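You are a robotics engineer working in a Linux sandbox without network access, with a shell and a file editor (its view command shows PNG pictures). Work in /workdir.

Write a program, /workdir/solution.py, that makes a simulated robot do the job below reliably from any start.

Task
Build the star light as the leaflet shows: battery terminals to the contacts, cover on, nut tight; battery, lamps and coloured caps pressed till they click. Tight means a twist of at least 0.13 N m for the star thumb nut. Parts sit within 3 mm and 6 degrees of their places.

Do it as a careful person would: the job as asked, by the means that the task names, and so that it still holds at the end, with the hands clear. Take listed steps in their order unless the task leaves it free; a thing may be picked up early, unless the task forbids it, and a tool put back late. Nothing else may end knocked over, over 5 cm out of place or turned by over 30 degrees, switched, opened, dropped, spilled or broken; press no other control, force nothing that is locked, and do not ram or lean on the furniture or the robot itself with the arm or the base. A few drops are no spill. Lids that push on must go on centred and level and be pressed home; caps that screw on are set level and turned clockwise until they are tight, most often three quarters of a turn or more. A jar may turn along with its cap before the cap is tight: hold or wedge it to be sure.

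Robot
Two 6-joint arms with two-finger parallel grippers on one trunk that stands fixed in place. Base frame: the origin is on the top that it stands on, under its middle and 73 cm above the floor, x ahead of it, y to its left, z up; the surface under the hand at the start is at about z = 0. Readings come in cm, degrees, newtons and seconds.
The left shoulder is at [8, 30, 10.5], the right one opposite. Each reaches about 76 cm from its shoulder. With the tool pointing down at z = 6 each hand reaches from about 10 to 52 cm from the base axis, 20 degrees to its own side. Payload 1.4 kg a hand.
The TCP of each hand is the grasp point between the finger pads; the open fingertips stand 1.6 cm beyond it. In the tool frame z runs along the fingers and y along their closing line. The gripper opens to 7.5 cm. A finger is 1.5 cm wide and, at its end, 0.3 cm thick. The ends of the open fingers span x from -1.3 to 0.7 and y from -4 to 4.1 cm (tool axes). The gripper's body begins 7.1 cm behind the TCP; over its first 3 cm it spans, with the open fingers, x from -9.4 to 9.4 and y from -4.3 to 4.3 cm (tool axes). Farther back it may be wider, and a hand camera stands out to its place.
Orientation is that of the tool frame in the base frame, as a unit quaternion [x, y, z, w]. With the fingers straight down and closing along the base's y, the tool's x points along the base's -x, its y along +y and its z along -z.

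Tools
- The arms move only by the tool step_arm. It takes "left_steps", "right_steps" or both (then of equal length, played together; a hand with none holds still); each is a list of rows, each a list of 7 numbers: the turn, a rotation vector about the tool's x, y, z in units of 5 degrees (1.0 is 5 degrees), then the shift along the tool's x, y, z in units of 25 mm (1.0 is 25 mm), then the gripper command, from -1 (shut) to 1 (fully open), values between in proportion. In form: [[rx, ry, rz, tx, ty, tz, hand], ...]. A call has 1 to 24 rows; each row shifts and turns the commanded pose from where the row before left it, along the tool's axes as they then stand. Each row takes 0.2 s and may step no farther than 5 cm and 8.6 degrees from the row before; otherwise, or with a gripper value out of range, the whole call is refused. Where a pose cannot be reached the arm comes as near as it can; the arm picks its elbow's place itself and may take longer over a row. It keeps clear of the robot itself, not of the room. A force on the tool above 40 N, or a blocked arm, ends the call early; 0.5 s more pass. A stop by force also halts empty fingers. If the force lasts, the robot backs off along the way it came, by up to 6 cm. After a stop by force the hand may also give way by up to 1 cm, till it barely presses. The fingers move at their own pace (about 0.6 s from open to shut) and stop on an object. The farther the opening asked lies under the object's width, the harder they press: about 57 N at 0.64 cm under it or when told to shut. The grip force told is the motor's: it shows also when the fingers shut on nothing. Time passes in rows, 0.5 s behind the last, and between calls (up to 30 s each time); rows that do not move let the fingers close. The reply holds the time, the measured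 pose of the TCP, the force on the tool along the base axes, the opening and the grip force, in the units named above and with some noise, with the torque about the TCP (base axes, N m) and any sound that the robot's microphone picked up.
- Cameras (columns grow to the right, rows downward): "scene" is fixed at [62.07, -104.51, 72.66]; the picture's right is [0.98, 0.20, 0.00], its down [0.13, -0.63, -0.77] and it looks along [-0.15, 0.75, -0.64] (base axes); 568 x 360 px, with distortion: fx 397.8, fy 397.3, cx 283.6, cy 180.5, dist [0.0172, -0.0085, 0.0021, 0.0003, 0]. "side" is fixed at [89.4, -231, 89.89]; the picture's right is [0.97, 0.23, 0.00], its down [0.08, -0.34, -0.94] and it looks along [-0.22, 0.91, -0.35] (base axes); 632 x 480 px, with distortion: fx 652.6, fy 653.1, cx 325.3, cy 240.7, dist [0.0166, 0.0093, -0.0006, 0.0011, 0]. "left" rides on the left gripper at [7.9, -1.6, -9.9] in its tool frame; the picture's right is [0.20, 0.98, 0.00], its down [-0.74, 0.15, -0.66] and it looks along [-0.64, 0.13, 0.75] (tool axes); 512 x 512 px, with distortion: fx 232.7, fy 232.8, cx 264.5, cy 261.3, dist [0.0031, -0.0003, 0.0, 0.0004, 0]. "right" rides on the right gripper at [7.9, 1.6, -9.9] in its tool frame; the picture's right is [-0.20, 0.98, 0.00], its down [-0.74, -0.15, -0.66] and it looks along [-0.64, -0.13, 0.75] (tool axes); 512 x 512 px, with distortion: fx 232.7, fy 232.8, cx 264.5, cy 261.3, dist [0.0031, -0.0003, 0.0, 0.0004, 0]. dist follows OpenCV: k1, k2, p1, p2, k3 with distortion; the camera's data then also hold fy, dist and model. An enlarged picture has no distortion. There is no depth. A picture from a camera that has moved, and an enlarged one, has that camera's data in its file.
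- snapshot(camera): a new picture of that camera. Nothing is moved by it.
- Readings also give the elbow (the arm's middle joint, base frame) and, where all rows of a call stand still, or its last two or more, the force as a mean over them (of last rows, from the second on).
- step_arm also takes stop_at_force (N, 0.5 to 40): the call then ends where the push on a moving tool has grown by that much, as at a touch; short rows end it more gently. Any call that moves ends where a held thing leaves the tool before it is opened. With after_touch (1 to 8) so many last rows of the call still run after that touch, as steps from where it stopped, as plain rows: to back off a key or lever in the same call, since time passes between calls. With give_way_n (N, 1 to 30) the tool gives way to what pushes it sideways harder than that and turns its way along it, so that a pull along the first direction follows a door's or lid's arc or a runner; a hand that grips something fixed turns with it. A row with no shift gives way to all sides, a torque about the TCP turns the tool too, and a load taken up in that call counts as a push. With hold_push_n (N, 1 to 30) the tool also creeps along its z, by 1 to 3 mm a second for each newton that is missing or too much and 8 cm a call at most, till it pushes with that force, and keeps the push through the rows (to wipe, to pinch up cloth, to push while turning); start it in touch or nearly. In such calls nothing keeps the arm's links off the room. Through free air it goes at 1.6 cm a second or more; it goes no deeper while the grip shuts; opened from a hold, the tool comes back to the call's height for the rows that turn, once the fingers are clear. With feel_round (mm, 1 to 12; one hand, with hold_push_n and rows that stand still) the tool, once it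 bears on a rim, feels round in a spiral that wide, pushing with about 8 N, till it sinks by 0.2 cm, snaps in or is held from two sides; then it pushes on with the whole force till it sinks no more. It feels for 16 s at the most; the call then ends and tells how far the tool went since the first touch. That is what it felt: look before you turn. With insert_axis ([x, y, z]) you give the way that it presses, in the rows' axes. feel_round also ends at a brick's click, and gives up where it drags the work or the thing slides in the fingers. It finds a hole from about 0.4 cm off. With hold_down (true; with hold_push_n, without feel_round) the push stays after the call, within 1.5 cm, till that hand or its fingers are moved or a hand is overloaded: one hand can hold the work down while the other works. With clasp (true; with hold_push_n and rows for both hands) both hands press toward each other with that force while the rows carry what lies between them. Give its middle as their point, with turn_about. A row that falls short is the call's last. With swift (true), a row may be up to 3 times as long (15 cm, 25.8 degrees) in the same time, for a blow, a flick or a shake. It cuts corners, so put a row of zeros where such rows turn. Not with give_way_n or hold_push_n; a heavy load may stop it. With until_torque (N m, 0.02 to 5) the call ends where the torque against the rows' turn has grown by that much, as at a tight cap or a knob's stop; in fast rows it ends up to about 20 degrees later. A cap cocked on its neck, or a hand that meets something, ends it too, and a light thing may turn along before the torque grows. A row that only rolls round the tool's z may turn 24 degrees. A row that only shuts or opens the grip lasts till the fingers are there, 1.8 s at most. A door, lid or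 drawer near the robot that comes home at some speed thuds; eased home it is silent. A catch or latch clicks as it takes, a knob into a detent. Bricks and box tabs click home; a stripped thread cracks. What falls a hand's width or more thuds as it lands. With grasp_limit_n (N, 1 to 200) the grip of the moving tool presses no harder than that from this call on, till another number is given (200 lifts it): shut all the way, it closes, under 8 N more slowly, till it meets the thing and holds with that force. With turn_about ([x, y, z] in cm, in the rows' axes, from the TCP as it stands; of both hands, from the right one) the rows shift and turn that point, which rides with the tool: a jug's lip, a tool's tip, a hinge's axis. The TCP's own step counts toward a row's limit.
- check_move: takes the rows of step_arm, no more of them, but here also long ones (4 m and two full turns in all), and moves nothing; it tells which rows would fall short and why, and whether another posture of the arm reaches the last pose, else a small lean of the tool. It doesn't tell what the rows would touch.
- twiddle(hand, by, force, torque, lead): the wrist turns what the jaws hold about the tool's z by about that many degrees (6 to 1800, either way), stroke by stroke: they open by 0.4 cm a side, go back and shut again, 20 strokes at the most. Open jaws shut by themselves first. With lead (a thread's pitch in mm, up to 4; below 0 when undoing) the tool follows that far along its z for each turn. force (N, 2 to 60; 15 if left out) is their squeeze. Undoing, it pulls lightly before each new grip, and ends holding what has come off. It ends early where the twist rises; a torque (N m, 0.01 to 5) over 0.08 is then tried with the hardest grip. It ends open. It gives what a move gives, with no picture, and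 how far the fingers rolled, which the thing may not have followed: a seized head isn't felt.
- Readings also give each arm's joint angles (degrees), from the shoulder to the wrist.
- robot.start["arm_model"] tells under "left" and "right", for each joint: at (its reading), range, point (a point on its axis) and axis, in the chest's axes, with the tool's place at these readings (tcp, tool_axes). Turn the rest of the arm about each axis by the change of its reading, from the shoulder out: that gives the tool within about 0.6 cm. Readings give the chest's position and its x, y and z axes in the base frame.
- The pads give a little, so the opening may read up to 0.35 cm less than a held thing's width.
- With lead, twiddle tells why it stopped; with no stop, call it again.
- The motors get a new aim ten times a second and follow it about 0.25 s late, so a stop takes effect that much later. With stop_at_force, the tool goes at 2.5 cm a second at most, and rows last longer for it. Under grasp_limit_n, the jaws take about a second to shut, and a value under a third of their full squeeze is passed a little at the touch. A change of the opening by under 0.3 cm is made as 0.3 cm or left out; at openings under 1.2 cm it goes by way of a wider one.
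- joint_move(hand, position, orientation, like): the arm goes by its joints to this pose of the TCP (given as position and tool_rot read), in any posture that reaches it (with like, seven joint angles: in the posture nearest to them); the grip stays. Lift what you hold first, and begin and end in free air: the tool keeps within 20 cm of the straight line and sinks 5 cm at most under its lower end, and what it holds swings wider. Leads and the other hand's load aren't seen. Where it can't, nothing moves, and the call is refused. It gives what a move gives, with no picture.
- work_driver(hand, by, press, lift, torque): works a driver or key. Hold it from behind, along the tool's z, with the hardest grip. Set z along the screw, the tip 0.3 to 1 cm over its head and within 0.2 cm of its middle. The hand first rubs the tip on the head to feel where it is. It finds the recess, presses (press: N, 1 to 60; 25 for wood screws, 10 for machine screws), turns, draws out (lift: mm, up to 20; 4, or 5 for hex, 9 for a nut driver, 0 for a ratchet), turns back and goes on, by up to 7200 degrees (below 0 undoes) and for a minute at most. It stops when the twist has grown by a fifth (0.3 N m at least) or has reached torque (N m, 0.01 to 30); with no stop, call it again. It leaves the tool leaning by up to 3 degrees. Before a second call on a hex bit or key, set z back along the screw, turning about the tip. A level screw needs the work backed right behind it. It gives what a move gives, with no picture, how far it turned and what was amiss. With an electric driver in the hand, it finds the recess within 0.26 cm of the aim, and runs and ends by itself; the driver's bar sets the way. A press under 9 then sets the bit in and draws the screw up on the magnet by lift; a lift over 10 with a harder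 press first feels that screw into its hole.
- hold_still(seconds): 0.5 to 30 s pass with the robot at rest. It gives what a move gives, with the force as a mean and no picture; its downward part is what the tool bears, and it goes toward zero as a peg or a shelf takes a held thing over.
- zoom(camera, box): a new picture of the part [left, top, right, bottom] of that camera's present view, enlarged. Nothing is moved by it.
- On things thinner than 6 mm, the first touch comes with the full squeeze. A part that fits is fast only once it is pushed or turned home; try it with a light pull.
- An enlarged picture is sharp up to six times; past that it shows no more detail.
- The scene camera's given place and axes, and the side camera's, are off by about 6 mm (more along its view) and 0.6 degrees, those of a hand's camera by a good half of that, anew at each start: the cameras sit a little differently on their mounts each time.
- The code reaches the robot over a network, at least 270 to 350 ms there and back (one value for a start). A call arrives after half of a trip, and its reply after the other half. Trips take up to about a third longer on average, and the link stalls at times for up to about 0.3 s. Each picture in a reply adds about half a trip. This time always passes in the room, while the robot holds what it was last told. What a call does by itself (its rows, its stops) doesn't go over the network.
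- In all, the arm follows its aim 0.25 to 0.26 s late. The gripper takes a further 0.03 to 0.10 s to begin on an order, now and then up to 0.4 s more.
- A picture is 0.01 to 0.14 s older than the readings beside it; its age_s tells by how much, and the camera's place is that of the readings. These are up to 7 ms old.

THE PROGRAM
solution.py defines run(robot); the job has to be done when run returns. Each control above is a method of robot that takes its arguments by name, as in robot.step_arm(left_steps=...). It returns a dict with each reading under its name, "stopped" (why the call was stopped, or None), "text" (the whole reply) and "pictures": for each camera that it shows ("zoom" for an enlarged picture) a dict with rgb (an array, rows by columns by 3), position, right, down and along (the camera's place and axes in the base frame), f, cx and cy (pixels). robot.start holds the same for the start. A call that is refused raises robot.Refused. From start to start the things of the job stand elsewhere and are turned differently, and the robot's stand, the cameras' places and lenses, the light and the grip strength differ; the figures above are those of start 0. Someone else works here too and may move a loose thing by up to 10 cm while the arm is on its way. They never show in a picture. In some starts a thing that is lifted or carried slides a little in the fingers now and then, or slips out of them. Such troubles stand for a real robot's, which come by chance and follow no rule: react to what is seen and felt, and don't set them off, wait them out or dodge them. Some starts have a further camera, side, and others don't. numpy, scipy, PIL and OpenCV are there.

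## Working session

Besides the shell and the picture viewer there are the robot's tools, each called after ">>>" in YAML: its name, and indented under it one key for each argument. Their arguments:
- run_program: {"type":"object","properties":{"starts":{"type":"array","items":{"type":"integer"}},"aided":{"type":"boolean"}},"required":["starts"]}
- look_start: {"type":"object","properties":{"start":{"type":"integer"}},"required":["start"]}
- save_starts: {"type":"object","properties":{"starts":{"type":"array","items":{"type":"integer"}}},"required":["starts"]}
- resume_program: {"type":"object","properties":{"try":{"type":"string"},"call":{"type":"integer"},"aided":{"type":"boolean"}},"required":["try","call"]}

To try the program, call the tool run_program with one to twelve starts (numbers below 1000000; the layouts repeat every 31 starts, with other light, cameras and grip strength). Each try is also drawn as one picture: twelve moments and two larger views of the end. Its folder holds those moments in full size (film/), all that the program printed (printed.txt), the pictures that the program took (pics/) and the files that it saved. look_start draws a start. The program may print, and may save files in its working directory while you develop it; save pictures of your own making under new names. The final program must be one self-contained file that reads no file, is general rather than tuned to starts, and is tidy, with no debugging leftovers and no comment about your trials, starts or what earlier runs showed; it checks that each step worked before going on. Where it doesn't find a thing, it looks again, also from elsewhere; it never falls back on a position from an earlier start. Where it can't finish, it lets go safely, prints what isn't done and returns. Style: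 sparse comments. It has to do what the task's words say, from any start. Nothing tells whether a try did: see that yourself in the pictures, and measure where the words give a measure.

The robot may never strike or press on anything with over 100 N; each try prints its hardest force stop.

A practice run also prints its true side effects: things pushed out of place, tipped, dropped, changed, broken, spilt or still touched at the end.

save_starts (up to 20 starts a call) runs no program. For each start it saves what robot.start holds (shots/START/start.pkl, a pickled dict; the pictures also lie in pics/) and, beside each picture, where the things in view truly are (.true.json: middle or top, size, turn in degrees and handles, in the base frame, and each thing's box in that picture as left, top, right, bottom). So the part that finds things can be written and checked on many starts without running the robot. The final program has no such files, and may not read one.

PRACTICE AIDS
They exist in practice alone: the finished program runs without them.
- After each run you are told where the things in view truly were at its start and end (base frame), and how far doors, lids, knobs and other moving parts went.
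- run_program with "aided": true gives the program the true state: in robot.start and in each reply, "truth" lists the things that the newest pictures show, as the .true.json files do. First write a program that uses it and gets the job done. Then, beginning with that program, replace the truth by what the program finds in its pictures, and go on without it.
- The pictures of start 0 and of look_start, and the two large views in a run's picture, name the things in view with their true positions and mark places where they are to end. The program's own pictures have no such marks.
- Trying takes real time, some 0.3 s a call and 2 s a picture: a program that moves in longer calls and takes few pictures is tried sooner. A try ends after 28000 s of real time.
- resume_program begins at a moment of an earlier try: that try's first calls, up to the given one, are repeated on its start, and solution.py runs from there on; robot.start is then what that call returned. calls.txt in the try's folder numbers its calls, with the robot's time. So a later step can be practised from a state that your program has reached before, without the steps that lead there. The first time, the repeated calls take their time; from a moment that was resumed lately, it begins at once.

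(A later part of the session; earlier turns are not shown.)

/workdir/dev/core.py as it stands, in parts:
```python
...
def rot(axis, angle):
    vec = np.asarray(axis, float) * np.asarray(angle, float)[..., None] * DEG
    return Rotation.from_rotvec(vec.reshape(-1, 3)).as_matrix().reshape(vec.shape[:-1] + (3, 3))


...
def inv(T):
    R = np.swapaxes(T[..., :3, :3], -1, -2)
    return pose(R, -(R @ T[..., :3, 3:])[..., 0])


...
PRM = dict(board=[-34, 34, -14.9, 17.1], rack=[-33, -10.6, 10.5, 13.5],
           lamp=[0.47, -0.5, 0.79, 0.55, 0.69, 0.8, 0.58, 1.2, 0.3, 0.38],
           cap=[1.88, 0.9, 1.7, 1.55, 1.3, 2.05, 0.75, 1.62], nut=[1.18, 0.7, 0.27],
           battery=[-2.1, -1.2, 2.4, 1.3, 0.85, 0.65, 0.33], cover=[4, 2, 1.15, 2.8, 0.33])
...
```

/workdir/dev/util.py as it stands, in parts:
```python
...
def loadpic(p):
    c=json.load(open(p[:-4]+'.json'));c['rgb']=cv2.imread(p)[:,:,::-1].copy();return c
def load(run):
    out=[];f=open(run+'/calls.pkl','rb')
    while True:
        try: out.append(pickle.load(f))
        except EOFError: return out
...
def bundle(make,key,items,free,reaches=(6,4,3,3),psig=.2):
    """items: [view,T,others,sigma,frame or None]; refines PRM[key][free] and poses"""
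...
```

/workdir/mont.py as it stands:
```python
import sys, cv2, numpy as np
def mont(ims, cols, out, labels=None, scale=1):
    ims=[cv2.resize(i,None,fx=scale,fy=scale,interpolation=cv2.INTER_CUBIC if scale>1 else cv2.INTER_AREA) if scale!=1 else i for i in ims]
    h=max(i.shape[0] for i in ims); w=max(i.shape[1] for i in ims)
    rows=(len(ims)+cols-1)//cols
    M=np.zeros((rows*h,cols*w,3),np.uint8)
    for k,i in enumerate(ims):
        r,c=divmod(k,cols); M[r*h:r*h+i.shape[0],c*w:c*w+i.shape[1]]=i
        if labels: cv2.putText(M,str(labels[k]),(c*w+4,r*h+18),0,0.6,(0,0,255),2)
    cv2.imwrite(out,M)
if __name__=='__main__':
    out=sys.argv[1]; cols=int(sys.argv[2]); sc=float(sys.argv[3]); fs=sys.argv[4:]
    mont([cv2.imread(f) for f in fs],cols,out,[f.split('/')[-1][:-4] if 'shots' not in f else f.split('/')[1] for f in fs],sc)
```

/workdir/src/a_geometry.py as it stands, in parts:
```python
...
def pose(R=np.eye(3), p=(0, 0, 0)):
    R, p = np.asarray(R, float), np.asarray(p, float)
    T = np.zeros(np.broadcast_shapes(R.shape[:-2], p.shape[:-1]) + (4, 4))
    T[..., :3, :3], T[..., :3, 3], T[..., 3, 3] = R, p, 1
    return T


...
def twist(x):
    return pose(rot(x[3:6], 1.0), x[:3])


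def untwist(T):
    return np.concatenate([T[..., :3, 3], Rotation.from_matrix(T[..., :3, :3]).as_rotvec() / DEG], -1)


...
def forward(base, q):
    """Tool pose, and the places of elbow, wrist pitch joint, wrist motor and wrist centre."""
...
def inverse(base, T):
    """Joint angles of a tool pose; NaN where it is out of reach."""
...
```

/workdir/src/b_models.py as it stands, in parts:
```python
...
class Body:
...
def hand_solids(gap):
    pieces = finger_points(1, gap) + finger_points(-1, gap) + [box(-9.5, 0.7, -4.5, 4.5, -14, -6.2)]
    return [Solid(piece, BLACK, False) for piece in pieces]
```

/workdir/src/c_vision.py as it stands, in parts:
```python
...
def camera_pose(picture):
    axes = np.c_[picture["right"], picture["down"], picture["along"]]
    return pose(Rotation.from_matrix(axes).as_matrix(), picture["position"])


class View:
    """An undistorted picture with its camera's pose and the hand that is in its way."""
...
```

View /workdir/view/a.png

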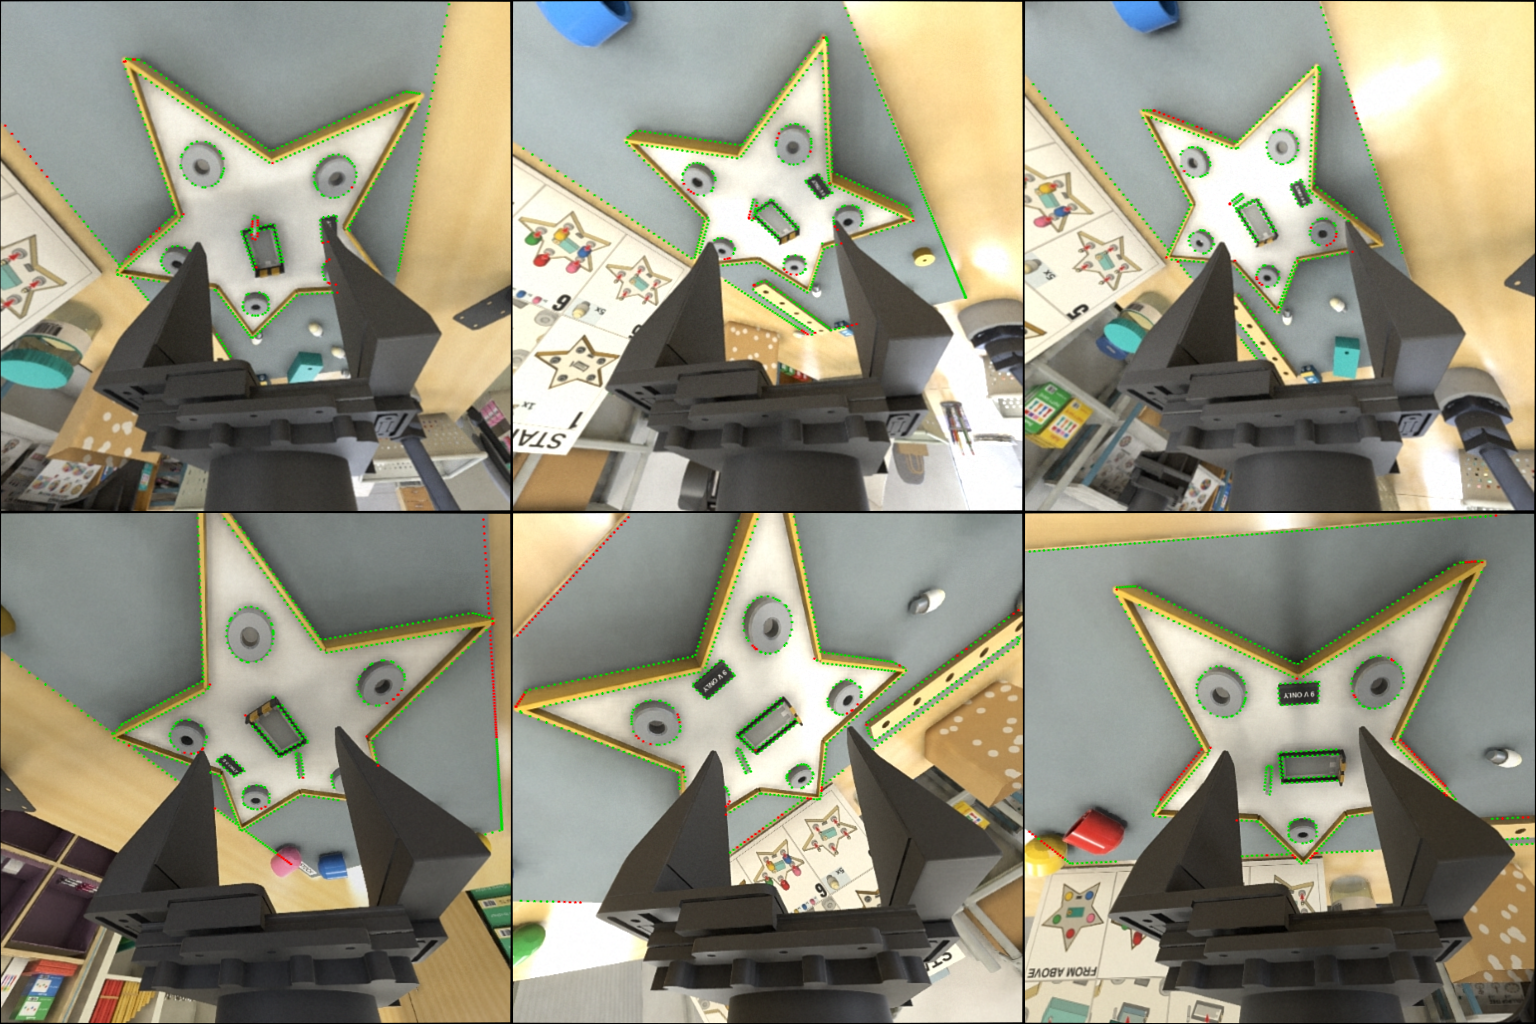

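View /workdir/start0/pics/000_scene.png

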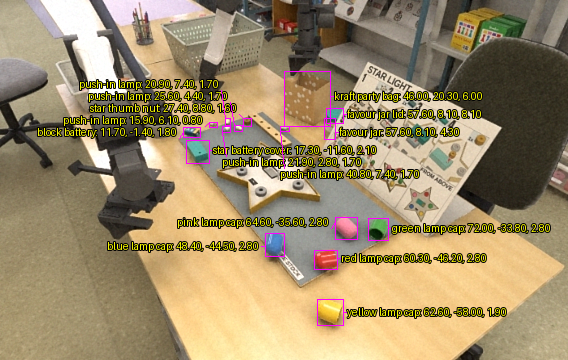

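```bash
cd /workdir && ls shots/0 shots/0/pics && python3 -c "
import json
d=json.load(open('shots/0/pics/000_scene.true.json'))
print(json.dumps(d)[:5000])
"; cat runs/007_start20/log.txt | head -60
```

```text
shots/0:
pics
start.pkl

shots/0/pics:
000_left.json
000_left.png
000_left.true.json
000_right.json
000_right.png
000_right.true.json
000_scene.json
000_scene.png
000_scene.true.json
000_side.json
000_side.png
000_side.true.json
{"time_s": 0.0, "things": [{"name": "star battery cover", "centre": [17.3, -11.6, 2.1], "size": [8.0, 4.0, 2.3], "yaw": -49.0, "tilt": 0, "foot_top_z": [0.9, 3.2], "box": [186, 140, 209, 163]}, {"name": "block battery", "centre": [11.7, -1.4, 1.8], "size": [4.8, 2.6, 1.7], "yaw": 172.0, "tilt": 0, "foot_top_z": [0.9, 2.6], "box": [183, 127, 200, 137]}, {"name": "star thumb nut", "centre": [27.4, 8.8, 1.6], "size": [2.4, 2.4, 1.4], "yaw": 165.0, "tilt": 0, "foot_top_z": [0.9, 2.3], "box": [243, 118, 251, 126]}, {"name": "push-in lamp", "centre": [25.6, 4.4, 1.7], "size": [1.6, 1.6, 3.0], "yaw": -118.0, "tilt": 90, "foot_top_z": [0.7, 2.6], "box": [234, 125, 242, 131]}, {"name": "red lamp cap", "centre": [60.3, -46.2, 2.8], "size": [3.9, 3.7, 4.6], "yaw": -68.0, "tilt": 90, "foot_top_z": [0.9, 4.6], "box": [314, 250, 337, 269]}, {"name": "push-in lamp", "centre": [20.9, 7.4, 1.7], "size": [1.6, 1.6, 3.0], "yaw": -173.0, "tilt": 90, "foot_top_z": [0.7, 2.6], "box": [225, 118, 230, 125]}, {"name": "green lamp cap", "centre": [72.0, -33.8, 2.8], "size": [3.9, 3.7, 4.6], "yaw": 165.0, "tilt": 90, "foot_top_z": [0.9, 4.6], "box": [368, 218, 388, 240]}, {"name": "push-in lamp", "centre": [15.9, 6.1, 0.8], "size": [1.6, 1.6, 3.0], "yaw": -105.0, "tilt": 90, "foot_top_z": [-0.3, 1.9], "box": [209, 122, 217, 127]}, {"name": "yellow lamp cap", "centre":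 [62.6, -58.0, 1.9], "size": [3.9, 3.7, 4.6], "yaw": 76.0, "tilt": 90, "foot_top_z": [-0.8, 4.5], "box": [317, 299, 343, 325]}, {"name": "push-in lamp", "centre": [21.9, 2.8, 1.7], "size": [1.6, 1.6, 3.0], "yaw": -26.0, "tilt": 90, "foot_top_z": [0.7, 2.6], "box": [222, 126, 230, 132]}, {"name": "blue lamp cap", "centre": [48.4, -44.5, 2.8], "size": [3.9, 3.7, 4.6], "yaw": 5.0, "tilt": 90, "foot_top_z": [0.9, 4.6], "box": [265, 233, 284, 256]}, {"name": "push-in lamp", "centre": [40.8, 7.4, 1.7], "size": [1.6, 1.6, 3.0], "yaw": 104.0, "tilt": 90, "foot_top_z": [0.7, 2.6], "box": [280, 126, 289, 131]}, {"name": "pink lamp cap", "centre": [64.6, -35.6, 2.8], "size": [3.9, 3.7, 4.6], "yaw": 45.0, "tilt": 90, "foot_top_z": [0.9, 4.6], "box": [335, 217, 357, 239]}, {"name": "kraft party bag", "centre": [46.0, 20.3, 6.0], "corners": [[42.2, 27.4, 9.8], [38.3, 20.0, 6.6], [49.3, 13.1, 13.2], [53.9, 20.9, 0.6]], "top_z": 13.5, "box": [284, 71, 330, 126]}, {"name": "favour jar lid", "centre": [57.6, 8.1, 8.1], "size": [7.1, 7.1, 1.4], "yaw": 135.0, "tilt": 0, "foot_top_z": [7.4, 8.8], "box": [326, 108, 343, 123]}, {"name": "favour jar", "centre": [57.6, 8.1, 4.3], "size": [7.2, 7.1, 8.5], "yaw": 135.0, "tilt": 0, "foot_top_z": [0.0, 8.5], "box": [324, 118, 335, 139]}]}
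(np.float64(63.31927974052809), array([[-0.35, -0.18,  0.92],
       [-0.67,  0.74, -0.11],
       [-0.66, -0.65, -0.38]]))
(np.float64(60.50514358745417), array([[-0.02,  0.35,  0.94],
       [ 0.71,  0.67, -0.23],
       [-0.71,  0.66, -0.26]]))
{'name': 'star battery cover', 'centre': [21.1, -2.7, 2.1], 'size': [8.0, 4.0, 2.3], 'yaw': -69.0, 'tilt': 0, 'foot_top_z': [0.9, 3.2]} 20
{'name': 'star battery cover', 'centre': [21.1, -2.7, 2.1], 'size': [8.0, 4.0, 2.3], 'yaw': -69.0, 'tilt': 0, 'foot_top_z': [0.9, 3.2]} 23
{'name': 'block battery', 'centre': [21.3, 9.9, 1.5], 'size': [4.8, 2.6, 1.7], 'yaw': -57.0, 'tilt': 16, 'foot_top_z': [0.0, 3.1]} 26
{'name': 'block battery', 'centre': [21.3, 9.9, 1.5], 'size': [4.8, 2.6, 1.7], 'yaw': -57.0, 'tilt': 16, 'foot_top_z': [0.0, 3.1]} 29
{'name': 'star thumb nut', 'centre': [19.9, -12.8, 1.6], 'size': [2.4, 2.4, 1.4], 'yaw': -132.0, 'tilt': 0, 'foot_top_z': [0.9, 2.3]} 32
{'name': 'star thumb nut', 'centre': [19.9, -12.8, 1.6], 'size': [2.4, 2.4, 1.4], 'yaw': -132.0, 'tilt': 0, 'foot_top_z': [0.9, 2.3]} 35
{'name': 'push-in lamp', 'centre': [26.6, 10.4, 1.7], 'size': [1.6, 1.6, 3.0], 'yaw': -55.0, 'tilt': 90, 'foot_top_z': [0.7, 2.6]} 38
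{'name': 'push-in lamp', 'centre': [26.6, 10.4, 1.7], 'size': [1.6, 1.6, 3.0], 'yaw': -55.0, 'tilt': 90, 'foot_top_z': [0.7, 2.6]} 41
{'name': 'push-in lamp', 'centre': [29.9, -4.4, 1.7], 'size': [1.6, 1.6, 3.0], 'yaw': 28.0, 'tilt': 90, 'foot_top_z': [0.7, 2.6]} 44
{'name': 'push-in lamp', 'centre': [29.9, -4.4, 1.7], 'size': [1.6, 1.6, 3.0], 'yaw': 28.0, 'tilt': 90, 'foot_top_z': [0.7, 2.6]} 47
{'name': 'push-in lamp', 'centre': [17.6, -7.4, 1.7], 'size': [1.6, 1.6, 3.0], 'yaw': -22.0, 'tilt': 90, 'foot_top_z': [0.7, 2.6]} 50
{'name': 'push-in lamp', 'centre': [17.6, -7.4, 1.7], 'size': [1.6, 1.6, 3.0], 'yaw': -22.0, 'tilt': 90, 'foot_top_z': [0.7, 2.6]} 53
{'name': 'pink lamp cap', 'centre': [48.5, -42.3, 2.8], 'size': [3.9, 3.7, 4.6], 'yaw': 161.0, 'tilt': 90, 'foot_top_z': [0.9, 4.6]} 57
{'name': 'pink lamp cap', 'centre': [48.5, -42.3, 2.8], 'size': [3.9, 3.7, 4.6], 'yaw': 161.0, 'tilt': 90, 'foot_top_z': [0.9, 4.6]} 60
```

```bash
cd /workdir/dev && export OMP_NUM_THREADS=1 && cat > t8.py <<'E'
from util import *
o=pickle.load(open('/workdir/dev/t3.pkl','rb'))
hand=hand_solids(7.5)
M=pose(Rotation.from_matrix([[-.2035,-.738,-.643],[.979,-.1535,-.134],[0,-.657,.754]]).as_matrix(),[7.9,1.66,-9.92])
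for run in ('start3/','start20/'):
    items=[]
    core.PRM['board']=[-34, 34, -14.9, 17.1];core.PRM['rack']=[-33, -10.6, 10.5, 13.5]
    for f,(T0,T) in o.items():
        if run not in f: continue
        v=View(loadpic(f));v.T=T;v.hand=[Body(hand,T@inv(M))];items.append([v,np.eye(4),[],[.02]*3+[.05]*3,T])
    bundle(kit_solids,'board',items,[0,1,2,3],(16,12,8,6,4,3),psig=1);bundle(kit_solids,'rack',items,[0,1,2,3],(12,8,6,4,3),psig=1)
E
python3 t8.py; cat t4.py; python3 - <<'E'
import sys;sys.path.insert(0,'/workdir/dev')
from util import *
c=load('/workdir/runs/007_start20')
for n,name,kw,d in c[:4]: print(n,name,list(d.keys()),d['text'][:900],{k:list(v) for k,v in d['pictures'].items()},'\n')
E
```

```text
board [-33.324, 33.334, -14.703, 16.844] support 0.74
rack [-34.339, -10.639, 10.86, 13.52] support 0.75
board [-33.521, 33.506, -14.708, 16.859] support 0.75
rack [-30.834, -10.65, 10.867, 13.453] support 0.76
import sys;sys.path[:0]=['/workdir/dev','/workdir']
from lib import *
from scipy.optimize import least_squares
o=pickle.load(open('/workdir/dev/t3.pkl','rb'));W=pose(Rz(-45),[42.5,-18.3,0])
def nudge(T,x): return T@pose(rv(x[3:]*D),x[:3])
def grav(q):
    T,(s,e,w4,w)=fk('right',q,True);n=Rz(q[0])[:,1];B=Rz(q[0])@Ry(q[1]+q[2]+q[3])
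    ms=[(1.5,(s+e)/2),(1.0,(e+w4)/2),(.5,(w4+w)/2+2*B[:,0]),(.4,w+T[:3,2]*1),(.7,w+T[:3,2]*8+T[:3,0]*.5)]
    ax=[(s,n,0),(e,n,1),(w4,n,2),(w,B[:,0],3),(w,T[:3,2],4)]
    return np.array([0]+[sum(np.cross(c-p,[0,0,-m*.0981])@a for m,c in ms[k:]) for p,a,k in ax])
for run in ('006_start3','006_start20'):
    calls=load('/workdir/runs/'+run);sn=[c for c in calls if c[1]=='snapshot'][-40:];mv=[calls[c[0]-1][3] for c in sn]
    print(list(sn[0][3]))
    fs=[f for f in o if run+'/' in f]
    C=[W@o[f][0] for f in fs];Tt=[read_T(r,'right') for r in mv]
    M=np.array([inv(t)@c for t,c in zip(Tt,C)]);print('mount sd',M[:,:3,3].std(0));M=M.mean(0);u,_,vv=np.linalg.svd(M[:3,:3]);M[:3,:3]=u@vv
    Q=[ik('right',c@inv(M)) for c in C];G=[grav(q) for q in Q];obs=[W@o[f][1] for f in fs]
    prev=[Q[0]]+Q[:-1];dirs=[np.sign(a-b) for a,b in zip(Q,prev)]
    def res(x,use,full=False):
        off,k,b,mt,ws,dr=x[:6],x[6:12],x[12:18],x[18:24],x[24:28],x[28:34];r=[]
        for q,g,ob,d in zip(Q,G,obs,dirs):
            Tm=fk('right',q+off+use[0]*k*g+use[1]*b*np.tanh(g/.05)+use[2]*dr*d)
            S=pose(np.eye(3),[42.5,-18.3,0]);ob=S@pose(Rz(ws[3]),ws[:3])@inv(S)@ob
            e=dT(Tm,ob@inv(nudge(M,mt)));r.append(np.r_[Tm[:3,:3].T@e[:3],Tm[:3,:3].T@e[3:]])
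        r=np.array(r)
        if full: return r
        return np.r_[(r/[.05,.05,.05,.15,.15,.15]).ravel(),off/2,k/1,b/1,mt/.35,ws/[.2,.2,.1,.3],dr]
    for use in ((0,0,0),(1,0,0),(1,1,0),(1,1,1)):
        s=least_squares(res,np.zeros(34),args=(use,));x=s.x
        print(run,use,'rms',res(x,use,True).std(0),'\n  off',x[:6],'k',x[6:12],'b',x[12:18],'\n  mt',x[18:24],'ws',x[24:28],'dir',x[28:])
0 start ['stopped', 'text', 'clock', 'left_position', 'left_tool_rot', 'left_ft_force', 'left_torque', 'left_grip_width', 'left_grasp_force', 'left_joint angles', 'left_elbow', 'right_position', 'right_tool_rot', 'right_ft_force', 'right_torque', 'right_grip_width', 'right_grasp_force', 'right_joint angles', 'right_elbow', 'chest position', 'chest axes', 'truth', 'arm_model', 'pictures'] clock: 0.0
left_position: [39.91, 29.7, 12.5]
left_tool_rot: [-0.005, 1.0, -0.004, 0.003]
left_ft_force: [-0.5, -1.0, 0.1]
left_torque: [-0.02, 0.0, -0.03]
left_grip_width: 7.49
left_grasp_force: 0.1
left_joint angles: [0.2, 24.7, 0.0, 74.4, 80.6, 89.6, 0.8]
left_elbow: [19.01, 29.98, 34.5]
right_position: [39.97, -29.68, 12.26]
right_tool_rot: [0.004, 1.0, 0.004, 0.004]
right_ft_force: [-0.6, 0.0, -0.9]
right_torque: [-0.03, -0.01, 0.0]
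right_grip_width: 7.49
right_grasp_force: 0.1
right_joint angles: [0.2, 24.6, 0.0, 75.0, 79.9, 89.5, 0.8]
right_elbow: [18.99, -29.9, 34.5]
chest position: [0.01, 0.0, 10.49]
chest axes: [[1.0, 0.0, 0.0], [0.0, 1.0, 0.0], [0.0, 0.0, 1.0]] {'scene': ['position', 'right', 'down', 'along', 'f', 'cx', 'cy', 'fy', 'dist', 'model', 'age_s'], 'right': ['position', 'right', 'down', 'along', 'f', 'cx', 'cy', 'fy', 'dist', 'model', 'age_s'], 'left': ['position', 'right', 'down', 'along', 'f', 'cx', 'cy', 'fy', 'dist', 'model', 'age_s'], 'side': ['position', 'right', 'down', 'along', 'f', 'cx', 'cy', 'fy', 'dist', 'model', 'age_s']} 

1 step_arm ['stopped', 'text', 'clock', 'left_position', 'left_tool_rot', 'left_ft_force', 'left_torque', 'left_grip_width', 'left_grasp_force', 'left_joint angles', 'left_elbow', 'left hand out of reach, approached as far as the arm can', 'right_position', 'right_tool_rot', 'right_ft_force', 'right_torque', 'right_grip_width', 'right_grasp_force', 'right_joint angles', 'right_elbow', "left joints allow a turn about the tool's z of", 'chest position', 'chest axes', 'truth', 'pictures'] clock: 1.1
left_position: [40.93, 29.58, 15.49]
left_tool_rot: [-0.004, 1.0, -0.003, 0.029]
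left_ft_force: [2.4, 0.2, 0.2]
left_torque: [-0.02, -0.24, -0.01]
left_grip_width: 7.49
left_grasp_force: 0.0
left_joint angles: [0.4, 25.3, 0.0, 66.1, 85.3, 89.6, 0.9]
left_elbow: [19.3, 29.89, 34.38]
left hand out of reach, approached as far as the arm can: row 2 (row 2: joint 4 at its end (1 is at the shoulder); short by 1.8 cm and 0.0 degrees)
right_position: [39.98, -29.67, 12.26]
right_tool_rot: [0.004, 1.0, 0.004, 0.005]
right_ft_force: [-0.1, 0.3, -1.0]
right_torque: [0.01, 0.03, -0.01]
right_grip_width: 7.49
right_grasp_force: 0.2
right_joint angles: [0.2, 24.6, 0.0, 75.0, 79.8, 89.5, 0.8]
right_elbow: [18.99, -29.9, 34.5]
left joints allow a turn about the tool's z of: [120.0, -120.0]
chest position: [0.01, 0.0, 10.49]
chest axes: [[1.0, 0.0, 0.0], [0.0, 1.0, 0.0], [0.0, 0.0, 1.0]] {} 

2 step_arm ['stopped', 'text', 'clock', 'left_position', 'left_tool_rot', 'left_ft_force', 'left_torque', 'left_grip_width', 'left_grasp_force', 'left_joint angles', 'left_elbow', 'right_position', 'right_tool_rot', 'right_ft_force', 'right_torque', 'right_grip_width', 'right_grasp_force', 'right_joint angles', 'right_elbow', "left joints allow a turn about the tool's z of", 'chest position', 'chest axes', 'truth', 'pictures'] clock: 3.8
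left_position: [25.05, 45.2, 17.94]
left_tool_rot: [-0.337, 0.941, 0.003, 0.009]
left_ft_force: [2.6, 4.1, 0.8]
left_torque: [0.09, -0.03, -0.05]
left_grip_width: 7.49
left_grasp_force: 0.0
left_joint angles: [-38.8, 3.5, 0.0, 88.3, 87.0, 89.9, 0.6]
left_elbow: [8.8, 32.3, 36.89]
right_position: [39.98, -29.67, 12.26]
right_tool_rot: [0.004, 1.0, 0.004, 0.005]
right_ft_force: [-0.3, 0.2, 0.7]
right_torque: [0.02, -0.02, 0.03]
right_grip_width: 7.49
right_grasp_force: 0.0
right_joint angles: [0.2, 24.6, 0.0, 75.0, 79.8, 89.5, 0.8]
right_elbow: [18.99, -29.9, 34.5]
left joints allow a turn about the tool's z of: [90.0, -90.0]
chest position: [0.01, 0.0, 10.49]
chest axes: [[1.0, 0.0, 0.0], [0.0, 1.0, 0.0], [0.0, 0.0, 1.0]] {} 

3 step_arm ['stopped', 'text', 'clock', 'left_position', 'left_tool_rot', 'left_ft_force', 'left_torque', 'left_grip_width', 'left_grasp_force', 'left_joint angles', 'left_elbow', 'right_position', 'right_tool_rot', 'right_ft_force', 'right_torque', 'right_grip_width', 'right_grasp_force', 'right_joint angles', 'right_elbow', 'right hand out of reach, approached as far as the arm can', "right joints allow a turn about the tool's z of", 'chest position', 'chest axes', 'truth', 'pictures'] clock: 5.2
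left_position: [25.01, 45.19, 17.94]
left_tool_rot: [-0.339, 0.941, 0.002, 0.009]
left_ft_force: [1.5, 1.6, 1.1]
left_torque: [0.02, -0.04, -0.03]
left_grip_width: 7.49
left_grasp_force: 0.2
left_joint angles: [-38.8, 3.4, 0.0, 88.4, 87.0, 89.9, 0.8]
left_elbow: [8.81, 32.21, 36.89]
right_position: [37.9, -32.57, 16.15]
right_tool_rot: [0.009, 1.0, 0.003, 0.004]
right_ft_force: [2.6, 0.0, -0.5]
right_torque: [0.02, -0.05, -0.04]
right_grip_width: 7.49
right_grasp_force: 0.1
right_joint angles: [-4.3, 21.1, 0.0, 71.0, 87.5, 89.6, -3.3]
right_elbow: [17.5, -30.9, 35.08]
right hand out of reach, approached as far as the arm can: row 3 (row 3: joint 4 at its end (1 is at the shoulder); short by 2.5 cm and 0.0 degrees)
right joints allow a turn about the tool's z of: [130.0, -120.0]
chest position: [0.01, 0.0, 10.49]
chest axes: [[1.0, 0.0, 0.0], [0.0, 1.0, 0.0], [0.0, 0.0, 1.0]] {} 
```

```bash
cd /workdir && cat solution.py; cat tab.py; cat mont.py; ls runs/007_start20/pics | grep png | tr '\n' ' '
```

```text
import sys; sys.path.insert(0,'/workdir/dev')
from lib import *
def run(robot):
    truth=robot.start['truth']
    robot=Rec(robot)
    a=Arm(robot,'right');sc=robot.start['pictures']['scene'];l=Arm(robot,'left')
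    T=l.cmd.copy();T[2,3]+=10;l.line(T);l.joint(pose(orient(40),[25,45,25]))
    P=np.array([42,-45,30.]);d=P-sc['position'];d/=np.linalg.norm(d)
    a.joint(pose(orient(0),[35,-35,20]))
    for ax in (0,1):
        best=None
        for sg in (1,-1):
            for an in range(0,360,10):
                u=np.cross(d,[0,0,1]);u/=np.linalg.norm(u);z=rv(d*an*D)@u
                R=np.c_[sg*d,np.cross(z,sg*d),z] if ax==0 else np.c_[np.cross(sg*d,z),sg*d,z]
                m=margin(ik('right',pose(R,P)))
                if best is None or m>best[0]: best=(m,R)
        log(best)
        for g in (1,-1):
            a.g=g;a.joint(pose(best[1],P),still=5)
            zoom_at(robot,'scene',sc,P-5*best[1][:,2],22);zoom_at(robot,'scene',sc,P-1*best[1][:,2],9)
    a.g=1;a.joint(pose(orient(0),[35,-35,20]))
    # parts close up
    for t in truth:
        if t['name'] in('star battery cover','block battery','star thumb nut','push-in lamp','pink lamp cap','blue lamp cap'):
            C=np.array(t['centre'],float);az=np.arctan2(C[1]+30,C[0]-6)/D
            if t['name']=='push-in lamp' and not 15<C[0]<31: continue
            for yaw in (-45,45):
                R=orient(az+yaw,0);T=pose(R,C-R@[-.64,-.13,.75]*23-R@[7.9,1.6,-9.9])
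                if margin(ik('right',T))<2: continue
                a.joint(T,still=3);c=robot.snapshot(camera='right')['pictures']['right']
                zoom_at(robot,'right',c,C,max(t['size'])+5);log(t,robot.n)
import json,glob,pickle,numpy as np
import sys
for s in map(int,sys.argv[1:]):
    fs=glob.glob(f'shots/{s}/pics/*.true.json')
    if not fs: continue
    T={}
    for f in fs:
        for t in json.load(open(f))['things']:
            T[(t['name'],tuple(t['centre']))]=t
    d=pickle.load(open(f'shots/{s}/start.pkl','rb'))
    print('==',s,d['left_position'],d['right_position'],list(d['pictures']),d['pictures']['scene']['position'],d['pictures']['scene']['rgb'].shape, d['pictures']['left']['f'],d['pictures']['left']['rgb'].shape,d['chest position'])
    print('   '+'; '.join(f"{k[0].replace('push-in ','').replace(' lamp cap','').replace('star ','').replace('battery cover','cover').replace('block ','')} {k[1][0]:.0f},{k[1][1]:.0f},{k[1][2]} y{t.get('yaw',0):.0f} t{t.get('tilt')}" for k,t in sorted(T.items())))
import sys, cv2, numpy as np
def mont(ims, cols, out, labels=None, scale=1):
    ims=[cv2.resize(i,None,fx=scale,fy=scale,interpolation=cv2.INTER_CUBIC if scale>1 else cv2.INTER_AREA) if scale!=1 else i for i in ims]
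    h=max(i.shape[0] for i in ims); w=max(i.shape[1] for i in ims)
    rows=(len(ims)+cols-1)//cols
    M=np.zeros((rows*h,cols*w,3),np.uint8)
    for k,i in enumerate(ims):
        r,c=divmod(k,cols); M[r*h:r*h+i.shape[0],c*w:c*w+i.shape[1]]=i
        if labels: cv2.putText(M,str(labels[k]),(c*w+4,r*h+18),0,0.6,(0,0,255),2)
    cv2.imwrite(out,M)
if __name__=='__main__':
    out=sys.argv[1]; cols=int(sys.argv[2]); sc=float(sys.argv[3]); fs=sys.argv[4:]
    mont([cv2.imread(f) for f in fs],cols,out,[f.split('/')[-1][:-4] if 'shots' not in f else f.split('/')[1] for f in fs],sc)
000_left.png 000_right.png 000_scene.png 000_side.png 006_zoom.png 007_zoom.png 010_zoom.png 011_zoom.png 014_zoom.png 015_zoom.png 017_zoom.png 018_zoom.png 022_right.png 023_zoom.png 026_right.png 027_zoom.png 029_right.png 031_zoom.png 033_right.png 035_zoom.png 038_right.png 039_zoom.png 042_right.png 043_zoom.png 045_right.png 047_zoom.png 049_right.png 051_zoom.png 054_right.png 055_zoom.png 058_right.png 059_zoom.png 061_right.png 063_zoom.png 065_right.png 067_zoom.png 071_right.png 072_zoom.png 075_right.png 076_zoom.png 
```

```bash
cd /workdir/dev && export OMP_NUM_THREADS=1 && cat > t9.py <<'E'
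from util import *
o=pickle.load(open('/workdir/dev/t3.pkl','rb'))
B=np.array([6,-30,10.5])
M=pose(Rotation.from_matrix([[-.2035,-.738,-.643],[.979,-.1535,-.134],[0,-.657,.754]]).as_matrix(),[7.9,1.66,-9.92])
W=pose(rot(Z,-45),[42.5,-18.3,0])
for run in ('006_start3','006_start20'):
    fs=[f for f in o if run+'/' in f]
    C=np.array([camera_pose(json.load(open(f[:-4]+'.json'))) for f in fs]);obs=np.array([o[f][1] for f in fs])
    Q=inverse(B,C@inv(M))
    def res(x,use,full=False):
        ob=obs.copy();ob[:,:3,3]*=1+use*x[18]/100
        e=untwist(inv(forward(B,Q+x[:6])[0]@M@twist(x[6:12]))@W@twist(x[12:18])@ob)
        if full: return e
        return np.r_[(e/[.05,.05,.05,.15,.15,.15]).ravel(),x[:6]/2,x[6:12]/.35,x[12:18]/[2,2,.5,.05,.05,1],x[18]/3]
    for use in (0,1):
        s=least_squares(res,np.zeros(19),args=(use,));sd=np.sqrt(np.diag(np.linalg.inv(s.jac.T@s.jac)))
        print(run,use,res(s.x,use,True).std(0),s.cost,'\n',s.x,'\n',sd)
E
python3 t9.py; cd ..; python3 mont.py view/a.png 4 0.75 $(for n in 023 027 031 035 039 043 047 051 055 059 072 076; do echo runs/007_start20/pics/${n}_zoom.png; done)
```

```text
006_start3 0 [0.06 0.06 0.04 0.13 0.15 0.13] 128.38575579398753 
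 [ 0.29 -0.15  0.9   0.74  2.13 -0.03  0.32 -0.02 -0.63 -0.07 -0.13 -0.21 -0.23 -0.59 -0.07  0.04  0.03 -0.06  0.  ] 
 [0.86 0.07 0.21 0.21 0.04 0.34 0.08 0.02 0.03 0.03 0.22 0.25 0.5  0.26 0.1  0.04 0.04 0.86 3.  ]
006_start3 1 [0.06 0.06 0.04 0.13 0.15 0.13] 125.79070516718954 
 [ 0.29 -0.2   0.96  0.72  2.13 -0.04  0.32 -0.04 -0.51 -0.07 -0.13 -0.21 -0.24 -0.63 -0.06  0.04  0.03 -0.06 -0.54] 
 [0.86 0.08 0.22 0.21 0.04 0.34 0.08 0.02 0.06 0.03 0.22 0.25 0.5  0.26 0.1  0.04 0.04 0.86 0.24]
006_start20 0 [0.05 0.06 0.05 0.11 0.15 0.13] 117.52967120827996 
 [ 0.55 -0.11  0.54  1.7   2.33  0.65 -0.2   0.08  0.49 -0.04 -0.18 -0.06 -0.43 -0.79  0.05 -0.02 -0.09 -0.14  0.  ] 
 [0.86 0.07 0.22 0.21 0.04 0.34 0.07 0.02 0.03 0.03 0.22 0.26 0.5  0.26 0.1  0.04 0.04 0.86 3.  ]
006_start20 1 [0.05 0.05 0.05 0.11 0.15 0.13] 114.74220058896387 
 [ 0.54 -0.16  0.61  1.68  2.33  0.65 -0.2   0.06  0.61 -0.04 -0.18 -0.06 -0.44 -0.82  0.07 -0.02 -0.09 -0.14 -0.55] 
 [0.86 0.08 0.22 0.21 0.04 0.34 0.07 0.02 0.06 0.03 0.22 0.26 0.5  0.26 0.1  0.04 0.04 0.86 0.23]
```

View /workdir/view/a.png

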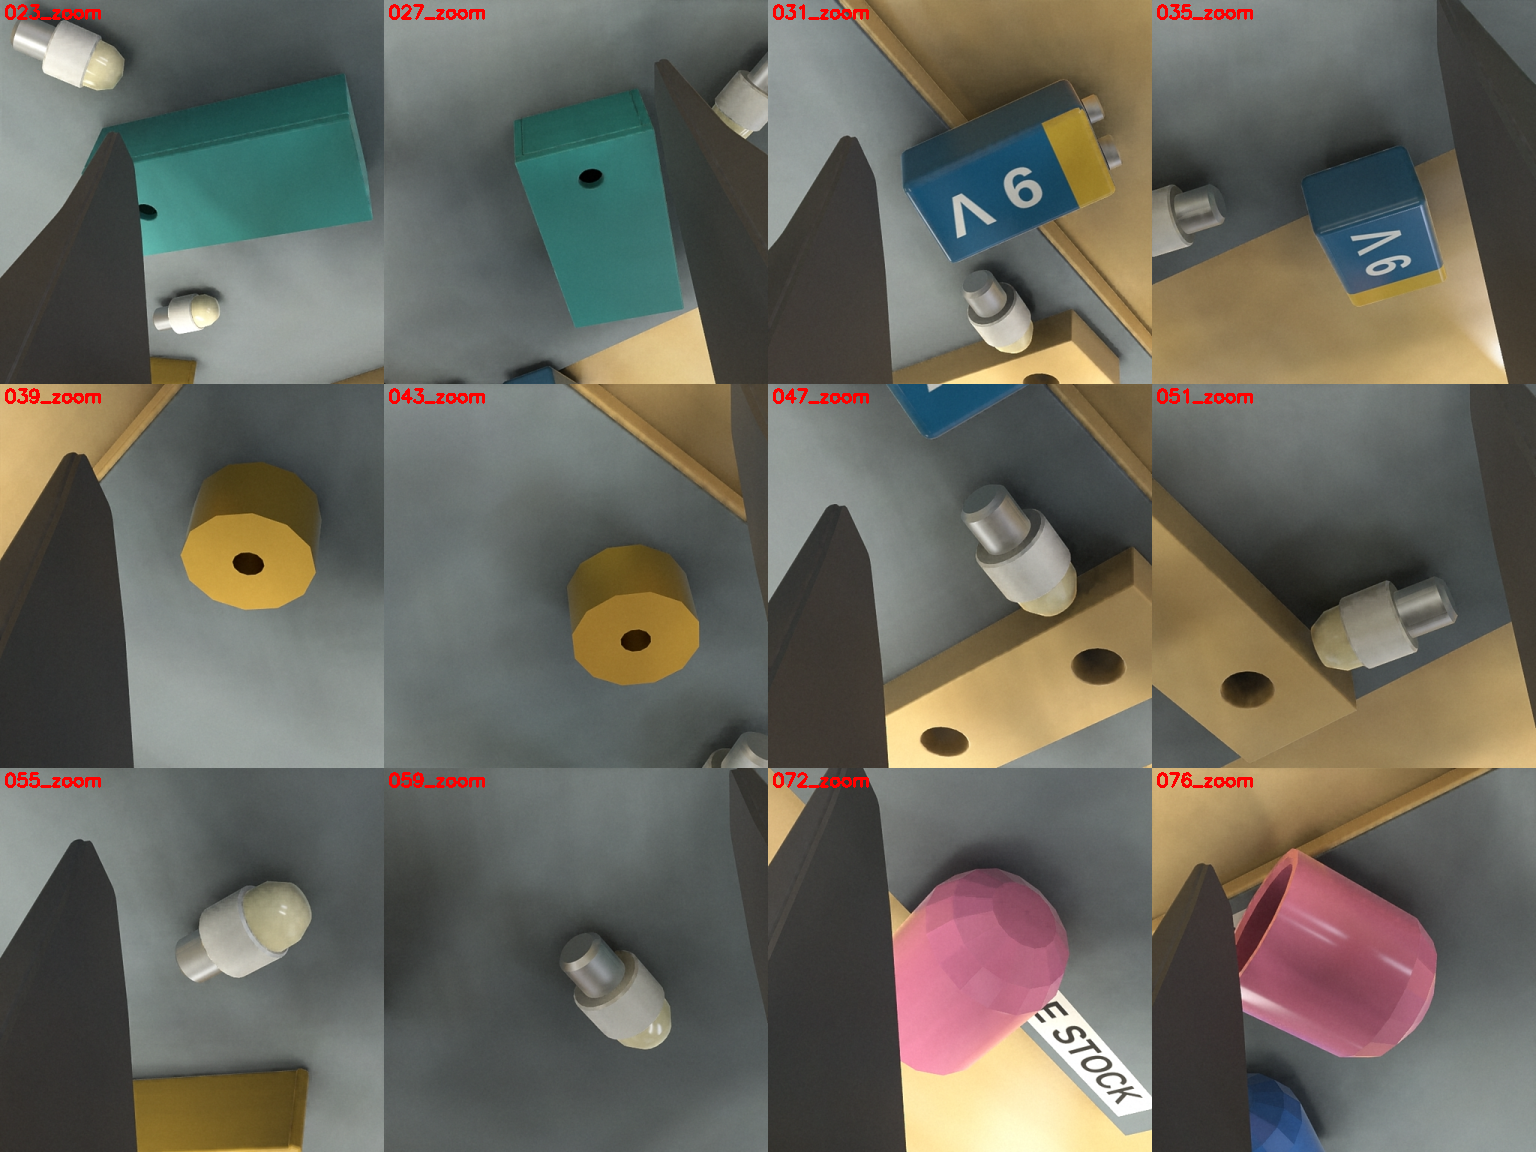

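```bash
cd /workdir && cat runs/007_start20/pics/022_right.json; echo; cat runs/007_start20/pics/023_zoom.json; echo; python3 mont.py view/a.png 2 1.3 shots/3/pics/000_scene.png shots/20/pics/000_scene.png shots/0/pics/000_side.png shots/9/pics/000_scene.png; python3 - <<'E'
import pickle,glob
for s in range(0,31):
    try:d=pickle.load(open(f'/workdir/shots/{s}/start.pkl','rb'))
    except: continue
    c=d['pictures']['scene'];print(s,c['position'].round(0),c['along'].round(2),round(c['f']),c['rgb'].shape[:2],d['right_position'],d['left_position'],'side' in d['pictures'],d['pictures']['right']['f'])
E
```

```text
{"position": [8.82, -1.36, 15.57], "right": [-0.0736, 0.9973, -0.002], "down": [0.7511, 0.0568, 0.6578], "along": [0.6561, 0.0469, -0.7532], "f": 232.7, "cx": 264.5, "cy": 261.3, "fy": 232.8, "dist": [0.0031, -0.0003, 0.0, 0.0004, 0], "model": "radial", "age_s": 0.025}
{"position": [8.82, -1.36, 15.57], "right": [-0.0736, 0.9973, -0.002], "down": [0.7511, 0.0568, 0.6578], "along": [0.6561, 0.0469, -0.7532], "f": 713.4, "cx": 344.9, "cy": 246.1, "age_s": 0.036}
0 [  62. -105.   73.] [-0.15  0.75 -0.64] 398 (360, 568) [19.02, -52.38, 13.23] [39.91, 29.66, 13.31] True 232.7
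1 [ 97. -25.  92.] [-0.54  0.06 -0.84] 350 (360, 568) [39.97, -29.67, 13.42] [39.94, 29.65, 13.38] True 232.7
2 [121. -56.  64.] [-0.75  0.36 -0.55] 440 (360, 568) [39.98, -29.67, 13.51] [39.75, 29.68, 13.37] True 232.7
3 [ 42. -97.  75.] [-0.02  0.76 -0.65] 465 (360, 568) [39.96, -29.66, 12.5] [39.97, 29.7, 12.51] True 232.7
4 [114. -25.  76.] [-0.71  0.02 -0.7 ] 376 (360, 568) [39.93, -29.69, 13.12] [39.93, 29.65, 13.14] True 232.7
6 [118.  -9.  79.] [-0.71 -0.16 -0.69] 394 (360, 568) [39.99, -29.67, 12.37] [40.0, 29.67, 12.38] True 232.7
7 [ 57. -94.  75.] [-0.18  0.74 -0.65] 423 (360, 568) [39.91, -29.66, 13.12] [30.88, 29.65, 13.07] True 232.7
8 [-45.  -2.  68.] [ 0.82 -0.08 -0.56] 478 (360, 568) [39.97, -29.6, 12.75] [30.87, 29.72, 12.78] True 232.7
9 [  79. -127.  100.] [-0.26  0.71 -0.65] 478 (360, 568) [18.39, -52.61, 11.75] [39.9, 29.69, 12.4] True 232.7
10 [ 53.  56. 122.] [-0.09 -0.53 -0.84] 478 (360, 568) [39.97, -29.7, 13.54] [39.98, 29.68, 13.58] True 232.7
11 [148. -41.  91.] [-0.79  0.12 -0.6 ] 478 (360, 568) [40.0, -29.67, 13.25] [39.98, 29.65, 13.29] True 232.7
12 [ 47. -97.  71.] [-0.07  0.8  -0.59] 474 (360, 568) [39.93, -29.63, 12.69] [39.96, 29.67, 12.72] True 232.7
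13 [  53. -106.   68.] [-0.13  0.79 -0.61] 478 (360, 568) [39.97, -29.66, 13.48] [39.96, 29.73, 13.48] True 232.7
14 [-22. -17.  96.] [ 0.56 -0.01 -0.83] 347 (360, 568) [21.08, -61.7, 11.46] [39.91, 29.65, 13.2] True 232.7
15 [109.   1.  76.] [-0.68 -0.2  -0.7 ] 401 (360, 568) [39.96, -29.62, 12.89] [30.84, 29.68, 12.94] True 232.7
16 [  64. -107.   67.] [-0.22  0.79 -0.57] 455 (360, 568) [39.99, -29.62, 12.32] [30.8, 29.69, 12.39] True 232.7
17 [  75. -113.  107.] [-0.28  0.67 -0.69] 478 (360, 568) [15.95, -53.6, 13.46] [39.89, 29.71, 13.4] True 232.7
18 [-56. -19. 160.] [ 0.56  0.04 -0.83] 478 (360, 568) [39.97, -29.68, 12.92] [39.99, 29.68, 12.95] True 232.7
19 [62. 33. 94.] [-0.2  -0.52 -0.83] 468 (360, 568) [39.72, -29.68, 12.61] [30.83, 29.66, 12.48] True 232.7
20 [77. 23. 97.] [-0.37 -0.46 -0.81] 478 (360, 568) [39.97, -29.68, 12.26] [39.91, 29.7, 12.5] True 232.7
21 [  48. -104.   68.] [-0.05  0.83 -0.56] 478 (360, 568) [39.93, -29.68, 13.3] [39.93, 29.67, 13.34] True 232.7
22 [69. 44. 82.] [-0.24 -0.65 -0.72] 478 (360, 568) [39.97, -29.68, 12.37] [40.01, 29.71, 12.4] True 232.7
23 [  43. -101.   67.] [-0.06  0.82 -0.57] 452 (360, 568) [39.92, -29.64, 12.66] [39.98, 29.67, 12.67] True 232.7
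24 [  56. -105.   73.] [-0.16  0.76 -0.63] 406 (360, 568) [39.98, -29.67, 13.29] [40.01, 29.66, 13.31] True 232.7
25 [101. -24.  93.] [-0.58 -0.   -0.82] 353 (360, 568) [39.9, -29.65, 13.57] [39.95, 29.68, 13.54] True 232.7
26 [75. 32. 91.] [-0.33 -0.51 -0.8 ] 456 (360, 568) [39.91, -29.62, 13.35] [39.99, 29.65, 13.37] True 232.7
27 [ 42. -93.  79.] [ 0.06  0.72 -0.69] 439 (360, 568) [18.99, -52.38, 13.25] [39.92, 29.73, 13.35] True 232.7
28 [107.   4.  82.] [-0.67 -0.24 -0.7 ] 446 (360, 568) [39.89, -29.65, 12.44] [39.95, 29.68, 12.48] True 232.7
29 [74. 33. 92.] [-0.27 -0.53 -0.8 ] 478 (360, 568) [39.98, -29.61, 12.91] [30.83, 29.72, 12.9] True 232.7
30 [107. -13.  88.] [-0.63 -0.11 -0.77] 384 (360, 568) [39.99, -29.66, 12.5] [39.9, 29.65, 12.54] True 232.7
```

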